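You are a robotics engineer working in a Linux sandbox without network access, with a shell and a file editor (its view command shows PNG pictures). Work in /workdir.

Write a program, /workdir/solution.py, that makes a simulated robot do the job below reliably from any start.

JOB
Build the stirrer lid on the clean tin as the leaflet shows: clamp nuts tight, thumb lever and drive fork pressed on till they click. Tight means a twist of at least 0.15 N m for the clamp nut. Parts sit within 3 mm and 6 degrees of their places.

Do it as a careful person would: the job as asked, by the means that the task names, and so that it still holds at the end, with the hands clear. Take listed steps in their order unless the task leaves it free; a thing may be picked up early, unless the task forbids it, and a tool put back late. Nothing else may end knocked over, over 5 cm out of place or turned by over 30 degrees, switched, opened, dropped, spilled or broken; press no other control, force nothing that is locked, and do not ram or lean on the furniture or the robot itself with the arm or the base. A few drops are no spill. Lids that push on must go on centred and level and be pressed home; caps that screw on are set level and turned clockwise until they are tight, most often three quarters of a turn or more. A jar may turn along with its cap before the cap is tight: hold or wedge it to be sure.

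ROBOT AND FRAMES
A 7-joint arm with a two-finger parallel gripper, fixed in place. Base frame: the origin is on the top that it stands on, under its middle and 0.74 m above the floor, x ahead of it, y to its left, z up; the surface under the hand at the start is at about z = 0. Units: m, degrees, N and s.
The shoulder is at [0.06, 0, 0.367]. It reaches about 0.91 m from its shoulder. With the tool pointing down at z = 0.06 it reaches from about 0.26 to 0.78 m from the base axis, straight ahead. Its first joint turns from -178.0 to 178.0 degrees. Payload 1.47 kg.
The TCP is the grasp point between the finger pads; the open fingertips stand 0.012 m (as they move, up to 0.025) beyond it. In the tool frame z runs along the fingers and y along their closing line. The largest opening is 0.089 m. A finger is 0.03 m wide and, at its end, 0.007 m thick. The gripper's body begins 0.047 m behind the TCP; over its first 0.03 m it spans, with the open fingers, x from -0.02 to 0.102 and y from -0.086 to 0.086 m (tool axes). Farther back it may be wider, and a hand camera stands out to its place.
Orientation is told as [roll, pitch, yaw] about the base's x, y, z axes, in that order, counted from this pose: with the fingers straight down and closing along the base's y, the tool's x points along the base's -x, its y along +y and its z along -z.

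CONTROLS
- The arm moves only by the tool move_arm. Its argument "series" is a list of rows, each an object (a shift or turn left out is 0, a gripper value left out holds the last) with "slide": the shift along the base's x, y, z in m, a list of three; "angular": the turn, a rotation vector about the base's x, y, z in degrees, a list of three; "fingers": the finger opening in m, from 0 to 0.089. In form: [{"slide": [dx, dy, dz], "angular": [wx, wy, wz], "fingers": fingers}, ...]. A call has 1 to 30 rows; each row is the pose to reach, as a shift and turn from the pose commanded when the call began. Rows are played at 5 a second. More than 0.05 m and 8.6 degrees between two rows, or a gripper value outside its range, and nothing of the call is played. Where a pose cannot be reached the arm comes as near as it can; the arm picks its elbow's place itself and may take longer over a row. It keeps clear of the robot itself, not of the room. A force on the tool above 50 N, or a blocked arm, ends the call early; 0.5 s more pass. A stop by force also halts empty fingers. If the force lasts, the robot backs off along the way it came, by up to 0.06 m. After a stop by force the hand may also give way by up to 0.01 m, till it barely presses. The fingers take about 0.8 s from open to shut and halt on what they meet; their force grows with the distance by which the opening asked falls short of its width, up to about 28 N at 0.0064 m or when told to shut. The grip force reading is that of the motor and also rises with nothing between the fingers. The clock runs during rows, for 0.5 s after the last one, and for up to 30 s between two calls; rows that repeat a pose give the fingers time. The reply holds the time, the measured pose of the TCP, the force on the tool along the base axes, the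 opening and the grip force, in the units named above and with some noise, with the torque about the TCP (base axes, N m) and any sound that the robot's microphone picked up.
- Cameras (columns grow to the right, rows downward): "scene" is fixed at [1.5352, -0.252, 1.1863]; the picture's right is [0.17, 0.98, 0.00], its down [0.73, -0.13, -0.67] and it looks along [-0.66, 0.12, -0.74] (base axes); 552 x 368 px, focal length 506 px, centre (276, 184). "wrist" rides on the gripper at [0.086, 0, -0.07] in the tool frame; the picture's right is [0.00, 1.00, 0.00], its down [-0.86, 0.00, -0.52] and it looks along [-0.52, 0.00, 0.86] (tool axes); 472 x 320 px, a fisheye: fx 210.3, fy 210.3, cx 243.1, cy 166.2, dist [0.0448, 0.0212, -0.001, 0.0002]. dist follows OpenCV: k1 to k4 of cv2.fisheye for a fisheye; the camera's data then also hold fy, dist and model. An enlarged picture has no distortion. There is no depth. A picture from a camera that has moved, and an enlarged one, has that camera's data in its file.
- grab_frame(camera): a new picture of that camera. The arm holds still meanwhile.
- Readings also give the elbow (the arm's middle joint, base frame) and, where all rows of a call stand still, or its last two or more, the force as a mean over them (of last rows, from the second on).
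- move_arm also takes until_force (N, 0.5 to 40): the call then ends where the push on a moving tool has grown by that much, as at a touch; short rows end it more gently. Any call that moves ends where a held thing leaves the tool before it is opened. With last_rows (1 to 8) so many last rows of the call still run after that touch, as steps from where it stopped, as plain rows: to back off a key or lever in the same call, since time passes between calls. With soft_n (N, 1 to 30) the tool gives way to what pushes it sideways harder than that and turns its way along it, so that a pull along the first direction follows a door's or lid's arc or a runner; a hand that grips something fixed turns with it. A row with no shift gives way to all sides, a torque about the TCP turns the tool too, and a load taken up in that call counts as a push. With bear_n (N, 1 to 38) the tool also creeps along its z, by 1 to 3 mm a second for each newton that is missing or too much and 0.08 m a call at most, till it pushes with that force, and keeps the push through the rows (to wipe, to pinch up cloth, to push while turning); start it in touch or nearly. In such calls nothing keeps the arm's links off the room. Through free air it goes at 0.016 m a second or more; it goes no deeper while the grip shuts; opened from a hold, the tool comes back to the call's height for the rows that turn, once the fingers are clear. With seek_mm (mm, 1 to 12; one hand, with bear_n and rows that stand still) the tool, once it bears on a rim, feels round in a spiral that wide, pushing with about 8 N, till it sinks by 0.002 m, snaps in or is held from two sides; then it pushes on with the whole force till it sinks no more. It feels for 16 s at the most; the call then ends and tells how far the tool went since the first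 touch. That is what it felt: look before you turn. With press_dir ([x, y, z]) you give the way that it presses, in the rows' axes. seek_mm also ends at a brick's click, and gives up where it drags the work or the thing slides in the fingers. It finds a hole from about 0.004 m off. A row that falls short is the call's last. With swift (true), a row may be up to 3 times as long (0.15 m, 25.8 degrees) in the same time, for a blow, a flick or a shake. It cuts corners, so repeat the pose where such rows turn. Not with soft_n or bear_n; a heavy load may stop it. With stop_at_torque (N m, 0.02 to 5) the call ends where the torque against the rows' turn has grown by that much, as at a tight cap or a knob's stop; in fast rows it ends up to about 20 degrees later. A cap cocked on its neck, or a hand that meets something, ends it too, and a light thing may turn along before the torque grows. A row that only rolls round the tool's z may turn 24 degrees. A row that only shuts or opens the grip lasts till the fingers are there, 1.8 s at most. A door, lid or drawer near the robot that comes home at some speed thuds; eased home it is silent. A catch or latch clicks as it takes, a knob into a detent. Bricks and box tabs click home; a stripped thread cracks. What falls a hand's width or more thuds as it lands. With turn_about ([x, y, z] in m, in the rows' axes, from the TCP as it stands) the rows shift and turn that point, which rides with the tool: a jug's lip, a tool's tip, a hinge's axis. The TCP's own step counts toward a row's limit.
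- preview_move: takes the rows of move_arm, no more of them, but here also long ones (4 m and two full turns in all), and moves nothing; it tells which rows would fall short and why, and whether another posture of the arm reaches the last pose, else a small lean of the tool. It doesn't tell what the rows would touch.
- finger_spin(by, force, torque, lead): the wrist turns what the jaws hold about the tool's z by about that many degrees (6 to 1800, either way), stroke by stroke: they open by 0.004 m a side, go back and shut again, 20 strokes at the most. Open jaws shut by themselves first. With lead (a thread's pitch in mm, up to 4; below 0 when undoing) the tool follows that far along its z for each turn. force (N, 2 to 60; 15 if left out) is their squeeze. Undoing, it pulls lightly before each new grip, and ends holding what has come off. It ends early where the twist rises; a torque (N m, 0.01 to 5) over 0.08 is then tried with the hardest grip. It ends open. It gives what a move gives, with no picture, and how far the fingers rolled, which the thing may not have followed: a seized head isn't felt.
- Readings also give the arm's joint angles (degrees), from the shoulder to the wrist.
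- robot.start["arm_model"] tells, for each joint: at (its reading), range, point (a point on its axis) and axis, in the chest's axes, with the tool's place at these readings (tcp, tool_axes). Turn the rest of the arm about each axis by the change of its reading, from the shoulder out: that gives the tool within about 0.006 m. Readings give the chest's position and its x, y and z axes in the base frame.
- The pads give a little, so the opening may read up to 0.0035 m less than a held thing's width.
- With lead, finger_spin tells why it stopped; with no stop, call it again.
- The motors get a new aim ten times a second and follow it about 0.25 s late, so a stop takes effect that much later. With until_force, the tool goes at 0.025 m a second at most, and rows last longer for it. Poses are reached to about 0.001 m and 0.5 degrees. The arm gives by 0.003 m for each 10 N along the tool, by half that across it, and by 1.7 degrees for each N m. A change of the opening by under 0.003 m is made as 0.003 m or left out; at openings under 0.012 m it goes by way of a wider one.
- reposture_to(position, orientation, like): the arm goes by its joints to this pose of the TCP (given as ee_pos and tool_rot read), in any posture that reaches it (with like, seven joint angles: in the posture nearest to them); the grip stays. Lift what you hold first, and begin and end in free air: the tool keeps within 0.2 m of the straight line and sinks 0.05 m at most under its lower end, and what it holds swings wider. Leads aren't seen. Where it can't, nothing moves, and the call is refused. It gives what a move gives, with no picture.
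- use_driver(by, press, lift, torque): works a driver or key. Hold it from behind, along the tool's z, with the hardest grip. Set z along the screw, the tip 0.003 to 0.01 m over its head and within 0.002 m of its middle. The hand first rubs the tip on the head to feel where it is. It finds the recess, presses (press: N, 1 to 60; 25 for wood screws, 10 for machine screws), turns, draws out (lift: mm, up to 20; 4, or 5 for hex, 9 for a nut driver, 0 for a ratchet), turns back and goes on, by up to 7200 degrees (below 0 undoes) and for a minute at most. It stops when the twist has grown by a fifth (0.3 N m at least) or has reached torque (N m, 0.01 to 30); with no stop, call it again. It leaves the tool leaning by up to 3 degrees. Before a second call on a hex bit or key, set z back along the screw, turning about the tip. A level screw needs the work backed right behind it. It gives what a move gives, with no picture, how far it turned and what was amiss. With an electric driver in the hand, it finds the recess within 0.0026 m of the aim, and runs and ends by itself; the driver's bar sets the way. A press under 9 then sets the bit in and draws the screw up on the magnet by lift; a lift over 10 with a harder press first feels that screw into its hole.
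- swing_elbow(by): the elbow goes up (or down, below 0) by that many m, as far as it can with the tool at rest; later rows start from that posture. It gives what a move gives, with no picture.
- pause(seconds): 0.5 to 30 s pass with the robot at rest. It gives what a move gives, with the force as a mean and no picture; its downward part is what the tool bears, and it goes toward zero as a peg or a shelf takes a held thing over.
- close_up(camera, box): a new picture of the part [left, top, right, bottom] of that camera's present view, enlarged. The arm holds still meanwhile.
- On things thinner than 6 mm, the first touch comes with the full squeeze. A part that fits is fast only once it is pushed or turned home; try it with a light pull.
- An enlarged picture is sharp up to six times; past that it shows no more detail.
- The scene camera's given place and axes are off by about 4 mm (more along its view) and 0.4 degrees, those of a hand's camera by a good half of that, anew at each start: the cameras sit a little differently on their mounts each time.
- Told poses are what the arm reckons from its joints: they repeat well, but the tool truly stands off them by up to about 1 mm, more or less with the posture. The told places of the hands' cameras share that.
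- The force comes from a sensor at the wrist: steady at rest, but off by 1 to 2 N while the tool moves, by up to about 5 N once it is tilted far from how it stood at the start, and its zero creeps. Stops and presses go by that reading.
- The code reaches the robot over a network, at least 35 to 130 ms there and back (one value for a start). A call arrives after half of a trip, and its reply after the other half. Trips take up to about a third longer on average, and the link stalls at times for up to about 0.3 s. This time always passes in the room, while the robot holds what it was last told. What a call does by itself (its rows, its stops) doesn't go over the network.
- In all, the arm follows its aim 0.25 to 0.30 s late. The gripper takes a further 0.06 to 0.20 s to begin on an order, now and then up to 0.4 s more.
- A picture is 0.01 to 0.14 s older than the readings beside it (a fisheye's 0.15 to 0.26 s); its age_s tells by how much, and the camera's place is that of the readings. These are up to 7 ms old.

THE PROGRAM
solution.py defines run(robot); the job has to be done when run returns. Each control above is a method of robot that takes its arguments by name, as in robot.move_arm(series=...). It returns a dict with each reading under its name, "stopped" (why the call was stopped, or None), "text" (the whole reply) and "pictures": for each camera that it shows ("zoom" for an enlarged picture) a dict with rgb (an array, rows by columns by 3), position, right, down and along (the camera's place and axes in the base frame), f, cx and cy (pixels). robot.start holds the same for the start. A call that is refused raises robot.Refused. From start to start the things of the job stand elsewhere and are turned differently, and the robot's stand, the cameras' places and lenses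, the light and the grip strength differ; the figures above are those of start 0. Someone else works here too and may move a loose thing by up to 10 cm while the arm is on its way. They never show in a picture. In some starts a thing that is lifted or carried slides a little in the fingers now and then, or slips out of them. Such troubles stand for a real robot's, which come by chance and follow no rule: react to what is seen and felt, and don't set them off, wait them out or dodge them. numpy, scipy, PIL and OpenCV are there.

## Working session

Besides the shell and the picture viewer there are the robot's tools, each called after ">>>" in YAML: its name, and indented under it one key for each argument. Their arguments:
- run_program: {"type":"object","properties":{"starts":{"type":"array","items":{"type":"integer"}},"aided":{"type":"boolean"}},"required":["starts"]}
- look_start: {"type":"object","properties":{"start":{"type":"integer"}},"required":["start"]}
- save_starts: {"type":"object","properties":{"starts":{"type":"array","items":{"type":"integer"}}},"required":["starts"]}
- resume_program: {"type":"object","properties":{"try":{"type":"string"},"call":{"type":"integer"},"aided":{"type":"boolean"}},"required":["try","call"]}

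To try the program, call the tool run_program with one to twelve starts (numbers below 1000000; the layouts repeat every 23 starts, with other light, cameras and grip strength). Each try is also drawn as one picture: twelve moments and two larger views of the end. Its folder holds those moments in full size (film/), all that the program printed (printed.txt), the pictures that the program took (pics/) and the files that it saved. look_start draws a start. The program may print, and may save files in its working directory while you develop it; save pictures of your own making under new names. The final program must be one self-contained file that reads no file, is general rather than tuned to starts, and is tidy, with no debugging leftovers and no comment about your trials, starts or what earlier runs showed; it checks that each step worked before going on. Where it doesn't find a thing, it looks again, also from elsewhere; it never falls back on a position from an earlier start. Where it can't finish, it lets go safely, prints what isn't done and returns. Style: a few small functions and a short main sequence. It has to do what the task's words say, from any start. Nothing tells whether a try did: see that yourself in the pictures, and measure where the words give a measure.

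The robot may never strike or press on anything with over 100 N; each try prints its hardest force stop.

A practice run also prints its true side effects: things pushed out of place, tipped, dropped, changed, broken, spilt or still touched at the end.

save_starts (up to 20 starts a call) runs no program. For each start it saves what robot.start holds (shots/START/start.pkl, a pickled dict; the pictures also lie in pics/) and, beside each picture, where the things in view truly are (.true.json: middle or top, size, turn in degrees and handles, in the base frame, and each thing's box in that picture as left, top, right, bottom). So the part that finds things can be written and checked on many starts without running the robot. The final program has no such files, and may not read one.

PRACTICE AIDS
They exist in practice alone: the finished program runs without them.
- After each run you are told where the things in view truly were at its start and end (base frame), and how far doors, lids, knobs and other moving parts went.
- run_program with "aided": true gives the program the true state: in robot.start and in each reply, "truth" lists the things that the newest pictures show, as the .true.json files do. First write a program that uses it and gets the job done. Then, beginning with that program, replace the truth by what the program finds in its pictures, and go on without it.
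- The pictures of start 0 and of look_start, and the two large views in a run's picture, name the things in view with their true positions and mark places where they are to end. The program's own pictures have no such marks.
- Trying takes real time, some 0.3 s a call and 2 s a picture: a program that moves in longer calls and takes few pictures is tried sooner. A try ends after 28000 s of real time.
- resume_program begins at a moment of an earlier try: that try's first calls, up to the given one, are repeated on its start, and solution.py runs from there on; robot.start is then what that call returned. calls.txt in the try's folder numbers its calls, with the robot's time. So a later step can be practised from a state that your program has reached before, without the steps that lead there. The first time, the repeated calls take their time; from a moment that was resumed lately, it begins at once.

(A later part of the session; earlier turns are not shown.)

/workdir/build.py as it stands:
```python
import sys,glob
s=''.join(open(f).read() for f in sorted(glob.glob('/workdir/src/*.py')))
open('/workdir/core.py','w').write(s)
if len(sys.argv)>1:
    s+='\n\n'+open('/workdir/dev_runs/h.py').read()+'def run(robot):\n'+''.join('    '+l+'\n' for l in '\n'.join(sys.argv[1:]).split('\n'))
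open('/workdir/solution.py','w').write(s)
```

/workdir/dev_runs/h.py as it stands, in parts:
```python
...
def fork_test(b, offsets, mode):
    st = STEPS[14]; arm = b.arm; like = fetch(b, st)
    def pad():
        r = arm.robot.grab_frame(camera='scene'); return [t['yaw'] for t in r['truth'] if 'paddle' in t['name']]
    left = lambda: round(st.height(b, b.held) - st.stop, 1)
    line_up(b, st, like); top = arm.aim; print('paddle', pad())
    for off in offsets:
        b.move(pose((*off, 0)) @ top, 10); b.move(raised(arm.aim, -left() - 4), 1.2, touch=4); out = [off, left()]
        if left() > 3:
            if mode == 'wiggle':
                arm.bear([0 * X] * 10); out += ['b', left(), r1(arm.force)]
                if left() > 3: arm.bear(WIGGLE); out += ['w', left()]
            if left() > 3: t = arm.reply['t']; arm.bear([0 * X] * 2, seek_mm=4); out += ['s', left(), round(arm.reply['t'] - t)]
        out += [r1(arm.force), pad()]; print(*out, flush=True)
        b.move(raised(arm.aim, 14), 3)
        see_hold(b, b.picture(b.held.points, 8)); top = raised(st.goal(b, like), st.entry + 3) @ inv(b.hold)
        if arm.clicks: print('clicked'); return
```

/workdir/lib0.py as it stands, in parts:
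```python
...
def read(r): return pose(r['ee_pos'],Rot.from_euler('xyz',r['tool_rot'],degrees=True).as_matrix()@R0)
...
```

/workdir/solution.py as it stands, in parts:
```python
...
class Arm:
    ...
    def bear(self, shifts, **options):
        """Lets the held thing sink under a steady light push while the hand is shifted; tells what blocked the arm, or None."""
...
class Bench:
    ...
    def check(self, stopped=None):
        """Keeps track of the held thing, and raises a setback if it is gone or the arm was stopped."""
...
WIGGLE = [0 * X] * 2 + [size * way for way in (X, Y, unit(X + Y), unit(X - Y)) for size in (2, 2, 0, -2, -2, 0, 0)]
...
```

>>> resume_program:
  try: "050_start39"
  call: 1085
  aided: true

```text
start 39: the program ran to its end; ended at 1810 s after 134 calls; force stops 0; side effects: wt fork is still touched; picture: runs/051_start39/film.png
truly, at the start (base frame, m): stirrer paddle middle [0.25, 0.043, 0.092], turned -144.0 degrees; stirrer lid middle [0.8, -0.141, 0.027], turned 104.0 degrees; shaft seal middle [0.639, -0.238, 0.007], turned 135.0 degrees; rim clamp middle [0.636, -0.02, 0.007], turned 52.0 degrees; rim clamp middle [0.429, 0.282, 0.007], turned 60.0 degrees; rim clamp middle [0.538, 0.057, 0.007], turned -118.0 degrees; rim clamp middle [0.277, 0.146, 0.007], turned -48.0 degrees; pouring slide middle [0.611, 0.056, 0.012], turned 178.0 degrees; lever spring middle [0.373, 0.113, 0.009], turned 7.0 degrees; clamp nut middle [0.531, 0.116, 0.011], turned 96.0 degrees; clamp nut middle [0.499, 0.205, 0.011], turned -167.0 degrees; clamp nut middle [0.18, 0.133, 0.011], turned 21.0 degrees; clamp nut middle [0.389, 0.153, 0.011], turned 154.0 degrees; thumb lever middle [0.707, -0.358, 0.006], turned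 -36.0 degrees; drive fork middle [0.504, -0.213, 0.008], turned -75.0 degrees; leaflet middle [0.422, -0.401, 0.133], turned 138.0 degrees
truly, at the end (base frame, m): stirrer paddle middle [0.496, -0.07, 0.104], turned 134.0 degrees; stirrer lid middle [0.477, -0.051, 0.152], turned 136.0 degrees; shaft seal middle [0.497, -0.07, 0.165], turned 136.0 degrees; rim clamp middle [0.489, -0.119, 0.14], turned -98.0 degrees; rim clamp middle [0.545, -0.06, 0.14], turned 12.0 degrees; rim clamp middle [0.447, -0.08, 0.14], turned -168.0 degrees; rim clamp middle [0.503, -0.02, 0.14], turned 81.0 degrees; pouring slide middle [0.529, -0.102, 0.157], turned 136.0 degrees; lever spring middle [0.452, -0.027, 0.16], turned -36.0 degrees; clamp nut middle [0.539, -0.061, 0.166], turned 163.0 degrees; clamp nut middle [0.49, -0.113, 0.166], turned 120.0 degrees; clamp nut middle [0.503, -0.026, 0.166], turned 145.0 degrees; clamp nut middle [0.453, -0.078, 0.166], turned 100.0 degrees; thumb lever middle [0.452, -0.028, 0.176], turned 136.0 degrees; drive fork middle [0.497, -0.07, 0.213], turned 135.0 degrees; leaflet middle [0.422, -0.401, 0.133], turned 138.0 degrees
paddle [133.0]
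(0, 0) 7.0 b 7.0 [0.9, 0.1, 1.6] w 7.0 s 7.0 18 [1.3, -0.6, 1.7] [136.0]
(1.5, 0) 9.2 b 9.2 [0.8, 0.2, 1.5] w 9.2 s 9.2 12 [0.6, -0.2, 6.3] [135.0]
(0, 1.5) 9.1 b 9.1 [1.2, 0.0, 1.7] w 9.1 s 9.1 6 [-0.1, 0.4, 5.6] [135.0]
(-1.5, 0) 5.8 b 5.8 [0.9, -0.2, 1.9] w 5.8 s 5.8 18 [1.0, -0.5, 1.8] [135.0]
(0, -1.5) 9.1 b 9.1 [0.8, -0.1, 1.4] w 9.1 s 9.1 9 [0.7, -0.1, 6.1] [133.0]
(2, 2) 8.8 b 8.8 [1.0, 0.0, 1.4] w 8.8 s 8.8 5 [-1.1, 0.3, 5.6] [134.0]
(-2, 2) -1.1 [1.1, -0.3, 2.4] [133.0]
(-2, -2) 9.2 b 9.2 [0.9, 0.2, 1.3] w 9.2 s 9.2 6 [0.6, -0.1, 5.4] [134.0]
(2, -2) 9.1 b 9.1 [1.0, -0.1, 1.2] w 9.1 s 9.1 10 [0.4, 0.1, 6.1] [134.0]
```

```bash
cd /workdir && ls runs/051_start39 && cat src/d_arm.py && sed -n 1,200p src/f_bench.py
```

```text
calls.txt
detail.txt
f1092_fork.pkl
f1095_fork.pkl
f1102_fork.pkl
f1111_fork.pkl
f1111_lid.pkl
f1116_fork.pkl
f1116_lid.pkl
f1121_fork.pkl
f1121_lid.pkl
f1135_fork.pkl
f1146_fork.pkl
f1157_fork.pkl
f1169_fork.pkl
f1180_fork.pkl
f1191_fork.pkl
f1197_fork.pkl
f1208_fork.pkl
f1219_fork.pkl
film
film.png
log.txt
pics
printed.txt
solution.py


# ---------------------------------------------------------------- the arm

DOWN = turned(Y, 180)  # the tool when tool_rot reads zero


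class Kinematics:
    def __init__(self, start):
        model, chest = start["arm_model"], np.array(start["chest position"]) * 1000
        self.zero = np.radians(model["at"])
        self.low, self.high = np.radians(model["range"]).T
        self.points, self.axes = np.array(model["point"]) * 1000 + chest, unit(np.array(model["axis"]))
        self.tool = pose(np.array(model["tcp"]) * 1000 + chest)
        self.tool[:3, :3] = np.transpose(model["tool_axes"])
        self.shoulder = self.points[0]

    def forward(self, joints):
        """For rows of joint angles (radians): the tool's poses, and the joints' places and axes."""
        R, shift, points, axes = np.eye(3), np.zeros((len(joints), 3)), [], []
        for point, axis, angle in zip(self.points, self.axes, (joints - self.zero).T[..., None, None]):
            points.append(R @ point + shift)
            axes.append(R @ axis + 0 * shift)
            K = np.cross(np.eye(3), axis)
            R = R @ (np.eye(3) + np.sin(angle) * K + (1 - np.cos(angle)) * (K @ K))
            shift = points[-1] - R @ point
        T = np.tile(np.eye(4), (len(joints), 1, 1))
        T[:, :3, :3], T[:, :3, 3] = R, shift
        return T @ self.tool, np.stack(points, 1), np.stack(axes, 1)

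    def solve(self, poses, joints, rounds):
        """Damped least squares from the given joints; tells also which poses were reached with room to spare."""
        ease = np.array([1, 1, 0.25, 1, 1, 1, 3])
        for _ in range(rounds):
            T, points, axes = self.forward(joints)
            error = np.hstack([poses[:, :3, 3] - T[:, :3, 3], 5 * turn_of(poses @ inv(T))])
            J = ease * np.concatenate([np.cross(axes, T[:, None, :3, 3] - points), 286 * axes], 2).transpose(0, 2, 1)
            Jt = J.transpose(0, 2, 1)
            step = ease * (Jt @ np.linalg.solve(J @ Jt + 300 * np.eye(6), error[..., None]))[..., 0]
            joints = joints + step / np.maximum(1, np.abs(step[:, :6]).max(1, keepdims=True) / 0.4)
            joints[:, 3] = np.maximum(joints[:, 3], np.radians(ELBOW_LIMIT))
        joints[:, 6] = (joints[:, 6] + np.pi) % (2 * np.pi) - np.pi
        spare = np.radians([10, 5, 10, 3, 10, 8, 8])
        inside = (joints > self.low + spare) & (joints < self.high - spare)
        return joints, (norm(error, axis=1) < 1) & inside.all(1) & (joints[:, 5] < np.radians(140))

    def postures(self, poses):
        """An elbow-up posture for each pose, and whether it reaches."""
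        poses = np.reshape(poses, (-1, 4, 4))
        joints, found = np.zeros((len(poses), 7)), np.zeros(len(poses), bool)
        for wrist in (70, -50):
            todo = np.flatnonzero(~found)
            if len(todo):
                seed = np.tile(np.radians([0, 20, 0, 100, 0, wrist, 0.0]), (len(todo), 1))
                away = poses[todo, :3, 3] - 200 * poses[todo, :3, 2] - self.shoulder
                seed[:, 0] = np.arctan2(away[:, 1], away[:, 0])
                slip = inv(self.forward(seed)[0]) @ poses[todo]
                seed[:, 6] = np.arctan2(slip[:, 1, 0] - slip[:, 0, 1], slip[:, 0, 0] + slip[:, 1, 1])
                joints[todo], found[todo] = self.solve(poses[todo], seed, 25)
                found[todo] &= np.abs(joints[todo, 4]) < np.radians(110)
        return joints, found

    def postures_over(self, joints):
        """Postures in which the tool stands higher than in this one, as it is turned or more upright."""
        tool = self.forward(joints[None])[0][0]
        place, lean = tool[:3, 3], np.cross(tool[:3, 2], -Z)
        tilt, inward = np.degrees(np.arctan2(norm(lean), -tool[2, 2])), unit((self.shoulder - place) * (1, 1, 0))
        poses = [pose(place + pull * inward + lift * Z, turn * unit(lean)) @ pose(-place) @ tool
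                 for turn in np.linspace(0, tilt, 1 + round(tilt / 28)) for lift in (50, 130, 210, 300, 420) for pull in (0, 90, -90, 180)]
        joints, found = self.postures(poses)
        return joints[found & (np.abs(joints[:, 5]) > STRAIGHT)]


def span(a, b):
    """How far two postures lie apart."""
    return np.abs(np.subtract(a, b) * (2, 2, 2, 2, 2, 2, 1)).max()


ELBOW_LIMIT = 27  # the elbow is kept bent by this much, short of the stretched arm
STRAIGHT = 0.25  # a wrist that is bent by less (in radians) whirls round on a straight way
CAMERA = pose((86, 0, -70), (0, -31.16, 0)) @ turned(Z, 90)  # the nominal hand camera in the tool frame


def between(a, b, share):
    """The pose that lies this share of the straight way from a to b."""
    T = pose(turn=share * turn_of(b @ inv(a))) @ a
    T[:3, 3] = a[:3, 3] + share * (b[:3, 3] - a[:3, 3])
    return T


class Arm:
    """The robot's controls in mm and poses, with the last readings."""

    def __init__(self, robot):
        self.robot, self.model = robot, Kinematics(robot.start)
        self.lens = robot.start["pictures"]["wrist"]
        self.camera, self.clicks = Camera(), 0
        self.note(robot.start)
        self.aim = self.pose  # the pose that is commanded

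    def note(self, reply):
        self.reply, self.opening = reply, reply["width"] * 1000
        self.pose = pose(np.array(reply["ee_pos"]) * 1000)
        self.pose[:3, :3] = Rotation.from_euler("xyz", reply["tool_rot"], degrees=True).as_matrix() @ DOWN[:3, :3]
        self.joints = np.radians(reply["joint angles"])
        self.force = np.array(reply.get("mean force", reply["ft_force"]))
        self.clicks += any(sound in str(reply.get("heard")) for sound in ("snap", "click"))
        return reply

    def line(self, goal, step=30.0, **options):
        """A straight move in rows of so many mm; tells why it stopped early, or None."""
        length = norm(goal[:3, 3] - self.aim[:3, 3])
        count = int(np.ceil(max(length / step, norm(turn_of(goal @ inv(self.aim))) / 7, 1)))
        way = [between(self.aim, goal, k / count) for k in range(1, count + 1)] + [goal] * 2
        for part in np.array_split(way, 1 + len(way) // 31):
            rows = [{"slide": list((T[:3, 3] - self.aim[:3, 3]) / 1000), "angular": list(turn_of(T @ inv(self.aim)))} for T in part]
            stopped = self.note(self.robot.move_arm(series=rows, **options))["stopped"]
            self.aim = self.pose if stopped else part[-1]
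            if stopped:
                return stopped
        if length > 2 and norm(self.force) < 3 and norm((self.pose - goal)[:3, 3]) > 0.7:
            self.aim = self.pose
        return None

    def swing(self, joints):
        """A move by the joints; tells why it stopped early, or None."""
        goal = self.model.forward(joints[None])[0][0]
        angles = Rotation.from_matrix((goal @ DOWN)[:3, :3]).as_euler("xyz", degrees=True)
        reply = self.robot.reposture_to(position=list(goal[:3, 3] / 1000), orientation=list(angles), like=list(np.degrees(joints)))
        stopped = self.note(reply)["stopped"]
        self.aim = self.pose if stopped else goal
        return stopped

    def roll(self, angle, drop=0.0, step=22.0, **options):
        """Turns the upright tool clockwise while it sinks by so many mm; tells why it stopped early, or None."""
        count, place = int(np.ceil(abs(angle) / step)), self.aim[:3, 3]
        rows = [{"slide": [0, 0, -share * drop / 1000], "angular": [0, 0, -share * angle]}
                for share in [*np.arange(1, count + 1) / count, 1, 1]]
        stopped = self.note(self.robot.move_arm(series=rows, **options))["stopped"]
        self.aim = self.pose if stopped else pose(place - drop * Z, -angle * Z) @ pose(-place) @ self.aim
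        return stopped

    def bear(self, shifts, **options):
        """Lets the held thing sink under a steady light push while the hand is shifted; tells what blocked the arm, or None."""
        rows = [{"slide": list(shift / 1000)} for shift in shifts]
        reply = self.note(self.robot.move_arm(series=rows, bear_n=6, press_dir=[0, 0, -1], **options))
        if not reply["stopped"]:  # the commanded pose is left aside of the tool
            with suppress(self.robot.Refused):
                self.note(self.robot.reposture_to(position=reply["ee_pos"], orientation=reply["tool_rot"], like=reply["joint angles"]))
        self.aim = self.pose
        return reply["stopped"] if "blocked" in str(reply["stopped"]) else None

    def grip(self, opening):
        self.note(self.robot.move_arm(series=[{"fingers": min(opening, 89) / 1000}]))

    def wait(self, seconds=0.5):
        self.note(self.robot.pause(seconds=seconds))

    def fisheye(self, x, y):
        """The pixel of the hand camera for the direction (x, y, 1)."""
        radius = max(np.hypot(x, y), 1e-9)
        angle = np.arctan(radius)
        scale = angle * np.polyval([*self.lens["dist"][::-1], 1], angle ** 2) / radius
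        return self.lens["cx"] + self.lens["f"] * scale * x, self.lens["cy"] + self.lens["fy"] * scale * y

    def photo(self, low, high, focal):
        """One flat picture of the directions from low to high, put together from close-ups."""
        low, high = np.array(low, float), np.array(high, float)
        size = np.maximum(np.round((high - low) * focal).astype(int), 16)
        counts = np.ceil(size / 520).astype(int)
        span = (high - low) / counts
        rows, columns = self.lens["rgb"].shape[:2]
        image = np.full((size[1], size[0], 3), np.nan, np.float32)
        for tile in itertools.product(*map(range, counts)):
            (x, y), half = low + (np.array(tile) + 0.5) * span, 0.53 * span.max()
            (left, v0), (right, v1) = self.fisheye(x - half, y), self.fisheye(x + half, y)
            left, right = np.clip([left, right], (0, 20), (columns - 20, columns))
            row = np.clip((v0 + v1) / 2, 8, rows - 8)
            zoom = self.robot.close_up(camera="wrist", box=[left, row - 8, right, row + 8])["pictures"]["zoom"]
            shift = (low + 0.5 / focal) * zoom["f"] + (zoom["cx"] - 0.5, zoom["cy"] - 0.5)
            piece = cv2.warpAffine(np.log(zoom["rgb"] + np.float32(12)), np.c_[zoom["f"] / focal * np.eye(2), shift], size,
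                                   flags=cv2.INTER_LINEAR | cv2.WARP_INVERSE_MAP, borderValue=(np.nan,) * 3)
            shared = (piece - image)[np.isfinite(piece + image).all(2)]
            if len(shared):
                piece -= np.median(shared, 0)  # each close-up has its own exposure
            image = np.where(np.isnan(image), piece, image)
        told = pose(np.array(zoom["position"]) * 1000)
        told[:3, :3] = Rotation.from_matrix(np.transpose([zoom["right"], zoom["down"], zoom["along"]])).as_matrix()
        return Picture(image, told, self.camera, focal, -low * focal - 0.5, self.pose, self.opening)


# ---------------------------------------------------------------- moving and looking

class Setback(Exception):
    """Something did not go as it should."""


class DeadEnd(Exception):
    """It is no use to try again."""


SURE = 0.3  # the least score of a thing that is seen close by


class Bench:
    """The things as last seen, and the ways to move and look among them."""

    def __init__(self, robot):
        self.arm = Arm(robot)
        self.model = self.arm.model
        self.things = [Thing(Kind("stand", STAND), pose(), loose=False)]
        self.table = None  # an outline that surely lies on the table
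        self.held, self.hold, self.width = None, None, 0  # what is in the hand, its pose there, and its width
        self.grasp, self.shunned = pose(), []  # the last grasp, and those that came before a setback
        self.last_seen = {}  # for each kind, where one went missing

    def all(self, name):
        return [thing for thing in self.things if thing.kind.name == name]

    def without(self, thing):
        return [other for other in self.things if other is not thing]

    def forget(self, thing):
        """Takes the thing off the list, so that it will be looked for."""
        self.things, self.held = self.without(thing), None
        self.last_seen[thing.kind] = thing.middle

    def lose(self, thing, why):
        self.forget(thing)
        raise Setback(f"the {thing.kind.name} {why}")

    def check(self, stopped=None):
        """Keeps track of the held thing, and raises a setback if it is gone or the arm was stopped."""
        if self.held:
            if stopped:
                self.arm.wait(1)
            self.held.pose = self.arm.pose @ self.hold
            if self.arm.opening < self.width - 5:
                self.lose(self.held, "slipped out of the hand")
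        if stopped:
            raise Setback(f"the arm stopped: {stopped}")

    def move(self, goal, step=30.0, touch=None):
        """A straight move; with a touch in newtons, it tells whether that ended it."""
        stopped = self.arm.line(goal, step, **({"until_force": touch} if touch else {}))
        touched = bool(stopped) and "as much as was asked" in stopped
        self.check(None if touched else stopped)
        return touched

    def room(self, relief, tools, margin=14):
        """How far the hand and its load stay over all that is near them."""
        room = hand_room(relief, tools, np.full(len(tools), max(self.arm.opening - 2 * GAP, 0)), margin)
        if self.held:
            room = np.minimum(room, relief.room(carry(tools @ self.hold, self.held.kind.shape.points), margin))
        return room

    def ways(self, relief, end):
        """Lists of postures that lead over all things to the end posture, the shortest first."""
        ups, downs = ([tuple(q) for q in (joints, *self.model.postures_over(joints))] for joints in (self.arm.joints, end))

        @lru_cache(None)
        def clear(a, b):
            passed = np.linspace(a, b, 2 + int(span(a, b) / 0.07))[1:]
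            return self.room(relief, self.model.forward(passed)[0]).min() > 18 and arm_room(self.model, relief, passed, 48).min() > 0

        routes = [list(itertools.pairwise(dict.fromkeys([ups[0], up, down, downs[0]]))) for up in ups for down in downs]
        for legs in sorted(routes, key=lambda legs: sum(0.3 + span(a, b) for a, b in legs)):
            if all(clear(a, b) for a, b in legs[::2] + legs[1::2]):
                yield [q for a, b in legs for q in np.linspace(a, b, 2 + int(span(a, b) / 2))[1:]]

    def swing(self, joints, splits=2):
        """A move by the joints, in shorter legs if it is refused; tells whether the arm took up that posture."""
        try:
            self.check(self.arm.swing(joints))
        except self.arm.robot.Refused:
            return splits > 0 and self.swing((self.arm.joints + joints) / 2, splits - 1) and self.swing(joints, splits - 1)
        return np.abs(self.arm.joints - joints).max() < 0.15

    def travel(self, goal, opening=None):
        """Goes straight up, across by the joints and straight down to the goal; higher if it finds no way."""
        relief, over, least = Relief(self.without(self.held)), goal, 0
        for attempt in range(6):
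            lift, drop = np.maximum(30 - self.room(relief, np.array([self.arm.pose, over]), 14 + 2 * attempt), least)
            if lift > 2:
                self.move(raised(self.arm.aim, lift))
            if opening is not None and attempt == 0 and abs(opening - self.arm.opening) > 1:
                self.arm.grip(opening)
            ends, reached = self.model.postures(over := raised(over, drop))
            way = next(itertools.islice(self.ways(relief, ends[0]), attempt, None), []) if reached[0] else []
            all(map(self.swing, way))
            if norm((self.arm.pose - over)[:3] * (300, 300, 300, 1)) < 20:
                return self.move(goal)
            least = 25 * (not way and attempt < 3)
        raise Setback("the arm finds no way")

    def picture(self, points, margin, pixels=1030):
        """A picture from where the hand is of these points and so many mm round them."""
        seen = carry(inv(self.arm.pose @ CAMERA), points)
        rays, pad = seen[:, :2] / np.maximum(seen[:, 2:], 20), margin / max(seen[:, 2].min(), 60)
        low, high = np.clip(rays.min(0) - pad, -0.9, 0.7), np.clip(rays.max(0) + pad, -0.7, 0.85)
        return self.arm.photo(low, high, min(1250, pixels / (high - low).max()))

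    def viewpoints(self, target, distance):
        """Tool poses from which the camera has a free view of the target, the nearest first."""
        relief = Relief(self.without(self.held))
        tools = np.array([pose(target, Z * yaw) @ turned(Y, tilt) @ DOWN @ pose(-carry(CAMERA, distance * np.array([0, -0.1, 1])))
                          for yaw in range(0, 360, 20) for tilt in (-15, 0, 20, 45)])
        joints, good = self.model.postures(tools)
        good &= (self.room(relief, tools) > 25) & (arm_room(self.model, relief, joints) > 0)
        good &= (np.abs(joints[:, 5]) > STRAIGHT) & (np.abs(joints[:, 6]) < 2.7)
        sights = np.stack([target + share * ((tools @ CAMERA)[:, :3, 3] - target) for share in np.linspace(0.25, 1, 30)], 1)
        costs = norm(joints - self.arm.joints, axis=1) + 5 * (relief.room(sights, 7) < 0) + 3 * (1 + tools[:, 2, 2])
        return tools[good][np.argsort(costs[good])]

    def two_pictures(self, points, target, distance, pixels=1030):
        """Pictures of the points from two sides."""
        views, pictures = self.viewpoints(target, distance), []
        while len(views) and len(pictures) < 2:
            self.travel(views[0])
            pictures.append(self.picture(points, 5, pixels))
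            views = views[norm((views @ CAMERA)[:, :3, 3] - pictures[-1].eye, axis=1) > 0.7 * distance]
        if not pictures:
            raise Setback("the hand cannot get a view")
        return pictures

    def lookout(self, reach, height, azimuth):
        return pose(self.model.shoulder * X, Z * azimuth) @ pose((reach, 0, height), Y * -18) @ turned(Z, 180) @ DOWN

    def overview(self, reach, height, azimuths):
        """Pictures of the whole table, from those of the lookouts to which the arm finds a way."""
        pictures = []
        for azimuth in azimuths if self.arm.pose[1, 3] > 0 else azimuths[::-1]:
            with suppress(Setback):
                self.travel(self.lookout(reach, height, azimuth))
                pictures.append(self.arm.photo((-0.62, -0.92), (0.62, 0.42), 770))
        return pictures

    def find_jig(self):
        """Looks for the jig from one row of lookouts after another; tells it and the pictures that show it."""
        camera = self.arm.camera
        for pictures in filter(None, itertools.starmap(self.overview, LOOKOUTS)):
            camera.white = np.nanmedian(pictures[len(pictures) // 2].image[300:, :, 1:], (0, 1))
            for jig in search(KINDS["jig"], pictures, self.things, TABLE_AREA, 1):
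                camera.white += np.nanmedian(surroundings(jig, 25, pictures, self.things)[:, 1:], 0)
                if fit(jig, pictures, [], 4, mount_spread=MOUNT_SPREAD) > 0.2:
                    return jig, pictures
        raise DeadEnd("the tin is nowhere to be seen")

    def survey(self):
        """Finds all things, and how the camera sits on the hand."""
        self.move(raised(self.arm.pose, max(450 - self.arm.pose[2, 3], 0)))
        x, y, _ = self.arm.pose[:3, 3] - self.model.shoulder
        self.swing(self.model.postures(self.lookout(460, 530, np.degrees(np.arctan2(y, x))))[0][0])
        jig, pictures = self.find_jig()
        self.things.append(jig)
        views = filter(None, itertools.chain([pictures], itertools.starmap(self.overview, LOOKOUTS[1:])))
        self.things += next(filter(None, (search_leaflet(view, self.things) for view in views)), [])
        for kind in list(KINDS.values())[2:]:
            found = search(kind, pictures, self.things, TABLE_AREA, kind.count)
            self.things += [thing for thing in found if kind.pinches or thing.score > 0.12]
        self.calibrate(jig, pictures)
        for thing in self.things[2:]:
            fit(thing, pictures, self.things, 3)
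        self.table = cv2.convexHull(np.float32([thing.middle[:2] for thing in self.things[1:]]))

    def calibrate(self, jig, pictures):
        """Looks at the jig from all round, which tells both its place and the camera's."""
        views, pictures = self.viewpoints(carry(jig.pose, np.array([15, 0, 110])), 230), list(pictures)
        joints, camera, first = self.model.postures(views)[0], self.arm.camera, jig.pose
        for twist, lean in zip(np.linspace(-2.6, 2.6, 6), itertools.cycle((-0.2, 0.3))):
            self.travel(views[np.argmin(np.abs(joints[:, 6] - twist) + np.abs(views[:, 2, 0] - lean))])
            pictures.append(self.picture(jig.points, 6))

        def trial(shift):
            camera.mount, jig.pose = pose(shift), first
            for reach in (6, 3, 1.5):
                fit(jig, pictures, self.things, reach, (20, 20, 1, 0.2, 0.2, 20), mount_spread=MOUNT_SPREAD)
            return jig.score, camera.mount, jig.pose

        camera.mount = pose()
        for size in (4, 2):
            shifts = camera.mount[:3, 3] + size * np.array(list(itertools.product((-1, 0, 1), (-1, 0, 1), [0])))
            _, camera.mount, jig.pose = max(map(trial, shifts), key=lambda result: result[0])

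    def look_round(self, kind, spot, reach):
        """Looks from two sides for a thing of this kind within reach of a spot, and adds it if it is there."""
        corners = spot + (reach + kind.shape.radius) * np.array([X + Y, X - Y, Y - X, -X - Y])
        pictures = self.two_pictures(np.vstack([corners, spot + Z * kind.shape.radius]), spot, 150 + 1.1 * (reach + kind.shape.radius))
        found = search(kind, pictures, self.things, (spot - reach * (X + Y), spot + reach * (X + Y)), 1, fallen=True)
```

```bash
cd /workdir && tail -n 110 runs/051_start39/calls.txt | cut -c1-220; tail -n 60 runs/051_start39/detail.txt | cut -c1-260
```

```text
1110 1575.2 s close_up
1111 1575.3 s close_up
1112 1577.5 s move_arm
1113 1577.6 s close_up
1114 1577.8 s close_up
1115 1577.9 s close_up
1116 1578.0 s close_up
1117 1580.1 s move_arm
1118 1580.2 s close_up
1119 1580.3 s close_up
1120 1580.5 s close_up
1121 1580.6 s close_up
1122 1582.5 s move_arm
1123 1582.6 s grab_frame
1124 1583.8 s move_arm
1125 1586.2 s move_arm
1126 1588.8 s move_arm
1127 1589.6 s reposture_to
1128 1596.2 s move_arm
1129 1597.0 s reposture_to
1130 1614.3 s move_arm
1131 1615.1 s reposture_to
1132 1615.2 s grab_frame
1133 1617.2 s move_arm
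1134 1617.3 s close_up
1135 1617.4 s close_up
1136 1619.2 s move_arm
1137 1621.0 s move_arm
1138 1623.7 s move_arm
1139 1624.5 s reposture_to
1140 1631.1 s move_arm
1141 1631.9 s reposture_to
1142 1643.9 s move_arm
1143 1644.0 s grab_frame
1144 1646.0 s move_arm
1145 1646.2 s close_up
1146 1646.2 s close_up
1147 1648.0 s move_arm
1148 1650.0 s move_arm
1149 1652.6 s move_arm
1150 1653.4 s reposture_to
1151 1660.0 s move_arm
1152 1660.9 s reposture_to
1153 1667.4 s move_arm
1154 1667.5 s grab_frame
1155 1669.5 s move_arm
1156 1669.6 s close_up
1157 1669.7 s close_up
1158 1671.5 s move_arm
1159 1673.9 s move_arm
1160 1676.5 s move_arm
1161 1677.3 s reposture_to
1162 1683.9 s move_arm
1163 1684.8 s reposture_to
1164 1702.0 s move_arm
1165 1702.8 s reposture_to
1166 1702.9 s grab_frame
1167 1705.0 s move_arm
1168 1705.0 s close_up
1169 1705.2 s close_up
1170 1706.9 s move_arm
1171 1708.8 s move_arm
1172 1711.4 s move_arm
1173 1712.3 s reposture_to
1174 1718.9 s move_arm
1175 1719.7 s reposture_to
1176 1729.1 s move_arm
1177 1729.2 s grab_frame
1178 1731.2 s move_arm
1179 1731.3 s close_up
1180 1731.4 s close_up
1181 1733.1 s move_arm
1182 1735.1 s move_arm
1183 1737.7 s move_arm
1184 1738.5 s reposture_to
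1185 1745.1 s move_arm
1186 1746.0 s reposture_to
1187 1751.1 s move_arm
1188 1751.2 s grab_frame
1189 1753.2 s move_arm
1190 1753.3 s close_up
1191 1753.4 s close_up
1192 1755.1 s move_arm
1193 1758.8 s move_arm
1194 1758.9 s grab_frame
1195 1760.9 s move_arm
1196 1761.0 s close_up
1197 1761.1 s close_up
1198 1762.8 s move_arm
1199 1764.6 s move_arm
1200 1767.2 s move_arm
1201 1768.0 s reposture_to
1202 1774.7 s move_arm
1203 1775.5 s reposture_to
1204 1781.2 s move_arm
1205 1781.3 s grab_frame
1206 1783.3 s move_arm
1207 1783.4 s close_up
1208 1783.5 s close_up
1209 1785.3 s move_arm
1210 1787.2 s move_arm
1211 1789.8 s move_arm
1212 1790.6 s reposture_to
1213 1797.2 s move_arm
1214 1798.1 s reposture_to
1215 1807.9 s move_arm
1216 1808.0 s grab_frame
1217 1810.0 s move_arm
1218 1810.1 s close_up
1219 1810.2 s close_up
[1086]   plan fork [504.5, -213.8, 7.6] c5.8 w48 t29/-71 to[497.1, -72.2, 185.3] at[-1.8, 0.0, 24.2]
[1087]   grip 56.0 -> 56.4 0.1N f[0.8, -0.5, -0.2]
[1091]   line  left[-0.2, 0.6, 0.1] f[0.8, -0.5, 0.0] w56.4  
[1092]   fit fork n1 s0.64 d[-1.2, 0.0, 0.0] r[0.0, 0.0, 0.8] at[503.3, -213.8, 7.6]
[1095]   fit fork n2 s0.70 d[-0.0, 0.1, 0.0] r[0.0, 0.0, -0.1] at[503.3, -213.7, 7.6]
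[1097]   line 5 left[0.5, -0.4, 0.3] f[0.7, -0.4, 0.3] w56.4  
[1098]   grip 0.0 -> 48.0 27.0N f[0.7, -0.4, 0.5]
[1102]   fit fork n1 s0.66 d[0.2, 0.4, -0.0] r[0.0, -0.3, -0.2] at[503.7, -214.5, 8.0] hand
[1103]   line  left[-0.6, 0.4, -0.3] f[0.7, -0.4, 0.3] w48.0  
[1111]   fit lid n1 s0.00 d[0.0, 0.0, 0.0] r[-0.0, -0.0, 0.0] at[479.1, -53.5, 152.2]
[1111]   fit fork n1 s0.61 d[-0.5, -1.1, 0.1] r[0.0, -0.3, -0.0] at[480.6, -55.4, 236.5] hand
[1112]   line  left[0.3, 0.6, -0.3] f[1.1, -0.2, 0.8] w48.0  
[1116]   fit lid n2 s0.00 d[0.0, 0.0, 0.0] r[-0.0, -0.0, 0.0] at[479.1, -53.5, 152.2]
[1116]   fit fork n1 s0.62 d[0.2, 0.5, 0.0] r[0.0, -0.3, 0.1] at[497.2, -71.1, 236.3] hand
[1117]   line  left[0.1, -0.8, 0.5] f[0.9, -0.1, 0.7] w48.0  
[1121]   fit lid n3 s0.00 d[0.0, 0.0, 0.0] r[-0.0, -0.0, 0.0] at[479.1, -53.5, 152.2]
[1121]   fit fork n1 s0.64 d[0.2, -0.3, 0.0] r[-0.0, -0.0, -0.0] at[497.4, -73.0, 221.9] hand
[1125]   line 4 left[-0.0, 0.3, 10.8] f[0.9, -0.2, 1.4] w48.0 stopped in row 9: the force on 
[1130] STOP 
[1135]   fit fork n1 s0.65 d[0.2, -0.0, 0.0] r[0.0, -0.2, 0.0] at[492.9, -68.2, 215.1] hand
[1137]   line 4 left[0.1, -0.2, 13.4] f[1.0, -0.1, 1.5] w48.0 stopped in row 6: the force on 
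[1142] STOP stopped in row 2: it sank and bears again, or is held from two sides; the commanded pose is now the measured o
[1144]   line  left[-0.4, -0.8, -0.2] f[1.1, -0.1, 0.9] w48.0  
[1146]   fit fork n1 s0.61 d[-1.1, 0.0, 0.1] r[0.1, -0.3, -0.0] at[493.9, -70.7, 213.8] hand
[1147]   line  left[0.7, 0.6, -0.1] f[1.1, -0.2, 0.9] w48.0  
[1148]   line 4 left[0.2, 0.0, 13.1] f[1.1, -0.2, 1.1] w48.0 stopped in row 7: the force on 
[1153] STOP stopped in row 2: it sank and bears again, or is held from two sides; the commanded pose is now the measured o
[1157]   fit fork n1 s0.62 d[0.1, -0.4, 0.0] r[0.1, -0.1, -0.0] at[495.5, -72.3, 213.6] hand
[1159]   line 4 left[0.6, 0.2, 9.7] f[1.0, -0.1, 0.8] w48.0 stopped in row 9: the force on 
[1164] STOP 
[1169]   fit fork n1 s0.65 d[1.3, 0.3, 0.0] r[-0.0, -0.1, 0.0] at[496.5, -67.9, 215.0] hand
[1170]   line  left[0.7, -0.0, -0.1] f[1.1, -0.1, 0.9] w48.0  
[1171]   line 4 left[0.0, -0.2, 13.1] f[1.1, -0.2, 1.3] w48.0 stopped in row 7: the force on 
[1176] STOP stopped in row 2: it sank and bears again, or is held from two sides; the commanded pose is now the measured o
[1180]   fit fork n1 s0.64 d[-0.6, 0.1, 0.0] r[0.0, -0.2, 0.0] at[496.0, -69.9, 213.4] hand
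[1182]   line 4 left[0.3, 0.2, 13.2] f[0.8, -0.1, 1.6] w48.0 stopped in row 7: the force on 
[1187] STOP stopped in row 2: it sank and bears again, or is held from two sides; the commanded pose is now the measured o
[1191]   fit fork n1 s0.67 d[0.1, -0.4, 0.0] r[0.0, -0.1, 0.0] at[497.4, -70.2, 214.0] hand
[1193]   line 4 left[0.4, -0.4, 2.8] f[1.1, -0.3, 2.4] w48.0 stopped in row 16: the force o 
[1197]   fit fork n1 s0.70 d[-0.0, 0.1, 0.0] r[0.0, -0.0, 0.1] at[495.3, -70.1, 214.0] hand
[1199]   line 4 left[0.4, 0.4, 13.5] f[1.0, 0.0, 1.3] w48.0 stopped in row 6: the force on 
[1204] STOP stopped in row 2: it sank and bears again, or is held from two sides; the commanded pose is now the measured o
[1208]   fit fork n1 s0.66 d[0.3, 0.0, 0.0] r[-0.0, -0.1, 0.0] at[495.9, -69.9, 213.9] hand
[1210]   line 4 left[0.2, -0.3, 12.9] f[1.3, 0.0, 1.4] w48.0 stopped in row 7: the force on 
[1215] STOP stopped in row 2: it sank and bears again, or is held from two sides; the commanded pose is now the measured o
[1219]   fit fork n1 s0.62 d[-1.2, -0.1, 0.1] r[0.0, -0.2, 0.0] at[496.9, -71.2, 213.6] hand
```

```bash
cd /workdir && python3 - <<'E'
import re
p='dev_runs/h.py'; s=open(p).read()
s=s.replace("arm.bear([0 * X] * 10); out +=","b.check(arm.bear([0 * X] * 10)); out +=").replace("arm.bear(WIGGLE); out +=","b.check(arm.bear(WIGGLE)); out +=").replace("arm.bear([0 * X] * 2, seek_mm=4); out +=","b.check(arm.bear([0 * X] * 2, seek_mm=4)); out +=")
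open(p,'w').write(s)
E
python3 build.py "b=restore(robot,'/workdir/runs/050_start39/st14.pkl')
    offs=[(0,0),(1.5,0),(0,1.5),(-1.5,0),(0,-1.5),(2,2),(-2,-2),(2,-2)]
    fork_test(b,offs,'wiggle')"; tail -22 solution.py
```

```text
    G['inspect'] = inspect
def fork_test(b, offsets, mode):
    st = STEPS[14]; arm = b.arm; like = fetch(b, st)
    def pad():
        r = arm.robot.grab_frame(camera='scene'); return [t['yaw'] for t in r['truth'] if 'paddle' in t['name']]
    left = lambda: round(st.height(b, b.held) - st.stop, 1)
    line_up(b, st, like); top = arm.aim; print('paddle', pad())
    for off in offsets:
        b.move(pose((*off, 0)) @ top, 10); b.move(raised(arm.aim, -left() - 4), 1.2, touch=4); out = [off, left()]
        if left() > 3:
            if mode == 'wiggle':
                b.check(arm.bear([0 * X] * 10)); out += ['b', left(), r1(arm.force)]
                if left() > 3: b.check(arm.bear(WIGGLE)); out += ['w', left()]
            if left() > 3: t = arm.reply['t']; b.check(arm.bear([0 * X] * 2, seek_mm=4)); out += ['s', left(), round(arm.reply['t'] - t)]
        out += [r1(arm.force), pad()]; print(*out, flush=True)
        b.move(raised(arm.aim, 14), 3)
        see_hold(b, b.picture(b.held.points, 8)); top = raised(st.goal(b, like), st.entry + 3) @ inv(b.hold)
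        if arm.clicks: print('clicked'); return
def run(robot):
    b=restore(robot,'/workdir/runs/050_start39/st14.pkl')
        offs=[(0,0),(1.5,0),(0,1.5),(-1.5,0),(0,-1.5),(2,2),(-2,-2),(2,-2)]
        fork_test(b,offs,'wiggle')
```

```bash
cd /workdir && python3 build.py "b=restore(robot,'/workdir/runs/050_start39/st14.pkl')
offs=[(0,0),(1.5,0),(0,1.5),(-1.5,0),(0,-1.5),(2,2),(-2,-2),(2,-2)]
fork_test(b,offs,'wiggle')"; tail -5 solution.py; python3 -m py_compile solution.py && echo ok
```

```text
        if arm.clicks: print('clicked'); return
def run(robot):
    b=restore(robot,'/workdir/runs/050_start39/st14.pkl')
    offs=[(0,0),(1.5,0),(0,1.5),(-1.5,0),(0,-1.5),(2,2),(-2,-2),(2,-2)]
    fork_test(b,offs,'wiggle')
ok
```

>>> resume_program:
  try: "050_start39"
  call: 1085
  aided: true

```text
start 39: the program ran to its end; ended at 1730 s after 118 calls; force stops 0; side effects: wt fork is still touched; picture: runs/052_start39/film.png
truly, at the start (base frame, m): stirrer paddle middle [0.25, 0.043, 0.092], turned -144.0 degrees; stirrer lid middle [0.8, -0.141, 0.027], turned 104.0 degrees; shaft seal middle [0.639, -0.238, 0.007], turned 135.0 degrees; rim clamp middle [0.636, -0.02, 0.007], turned 52.0 degrees; rim clamp middle [0.429, 0.282, 0.007], turned 60.0 degrees; rim clamp middle [0.538, 0.057, 0.007], turned -118.0 degrees; rim clamp middle [0.277, 0.146, 0.007], turned -48.0 degrees; pouring slide middle [0.611, 0.056, 0.012], turned 178.0 degrees; lever spring middle [0.373, 0.113, 0.009], turned 7.0 degrees; clamp nut middle [0.531, 0.116, 0.011], turned 96.0 degrees; clamp nut middle [0.499, 0.205, 0.011], turned -167.0 degrees; clamp nut middle [0.18, 0.133, 0.011], turned 21.0 degrees; clamp nut middle [0.389, 0.153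, 0.011], turned 154.0 degrees; thumb lever middle [0.707, -0.358, 0.006], turned -36.0 degrees; drive fork middle [0.504, -0.213, 0.008], turned -75.0 degrees; leaflet middle [0.422, -0.401, 0.133], turned 138.0 degrees
truly, at the end (base frame, m): stirrer paddle middle [0.495, -0.072, 0.104], turned 135.0 degrees; stirrer lid middle [0.476, -0.053, 0.152], turned 135.0 degrees; shaft seal middle [0.496, -0.072, 0.165], turned 138.0 degrees; rim clamp middle [0.487, -0.121, 0.14], turned -99.0 degrees; rim clamp middle [0.544, -0.063, 0.14], turned 11.0 degrees; rim clamp middle [0.446, -0.081, 0.14], turned -169.0 degrees; rim clamp middle [0.503, -0.022, 0.14], turned 79.0 degrees; pouring slide middle [0.528, -0.104, 0.157], turned 135.0 degrees; lever spring middle [0.451, -0.028, 0.16], turned -34.0 degrees; clamp nut middle [0.538, -0.064, 0.166], turned 162.0 degrees; clamp nut middle [0.487, -0.115, 0.166], turned 119.0 degrees; clamp nut middle [0.502, -0.028, 0.166], turned 143.0 degrees; clamp nut middle [0.452, -0.079, 0.166], turned 99.0 degrees; thumb lever middle [0.452, -0.029, 0.176], turned 135.0 degrees; drive fork middle [0.495, -0.072, 0.213], turned 135.0 degrees; leaflet middle [0.422, -0.401, 0.133], turned 138.0 degrees
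paddle [133.0]
(0, 0) 7.5 b 3.5 [0.9, 0.0, 0.9] w -1.0 [0.7, 0.0, 1.9] [134.0]
(1.5, 0) 8.4 b 8.3 [1.0, 0.1, 1.5] w 6.9 s -1.3 6 [-0.9, 0.4, 5.8] [134.0]
(0, 1.5) 7.3 b 6.8 [1.0, -0.4, 1.8] w -1.1 [0.5, -0.1, 2.3] [134.0]
(-1.5, 0) -1.0 [0.9, -0.3, 1.9] [134.0]
(0, -1.5) 6.7 b 6.7 [0.8, 0.2, 2.1] w -0.9 [0.5, 0.3, 2.2] [135.0]
(2, 2) 9.2 b 9.2 [0.9, 0.0, 1.2] w 7.8 s -1.1 6 [-1.4, -0.4, 5.8] [133.0]
(-2, -2) 9.6 b 9.6 [0.9, 0.1, 1.3] w -0.1 [1.1, 1.1, 1.8] [135.0]
(2, -2) 9.2 b 9.2 [0.8, 0.0, 1.7] w 9.2 s -1.2 10 [0.5, 0.2, 6.2] [135.0]
```

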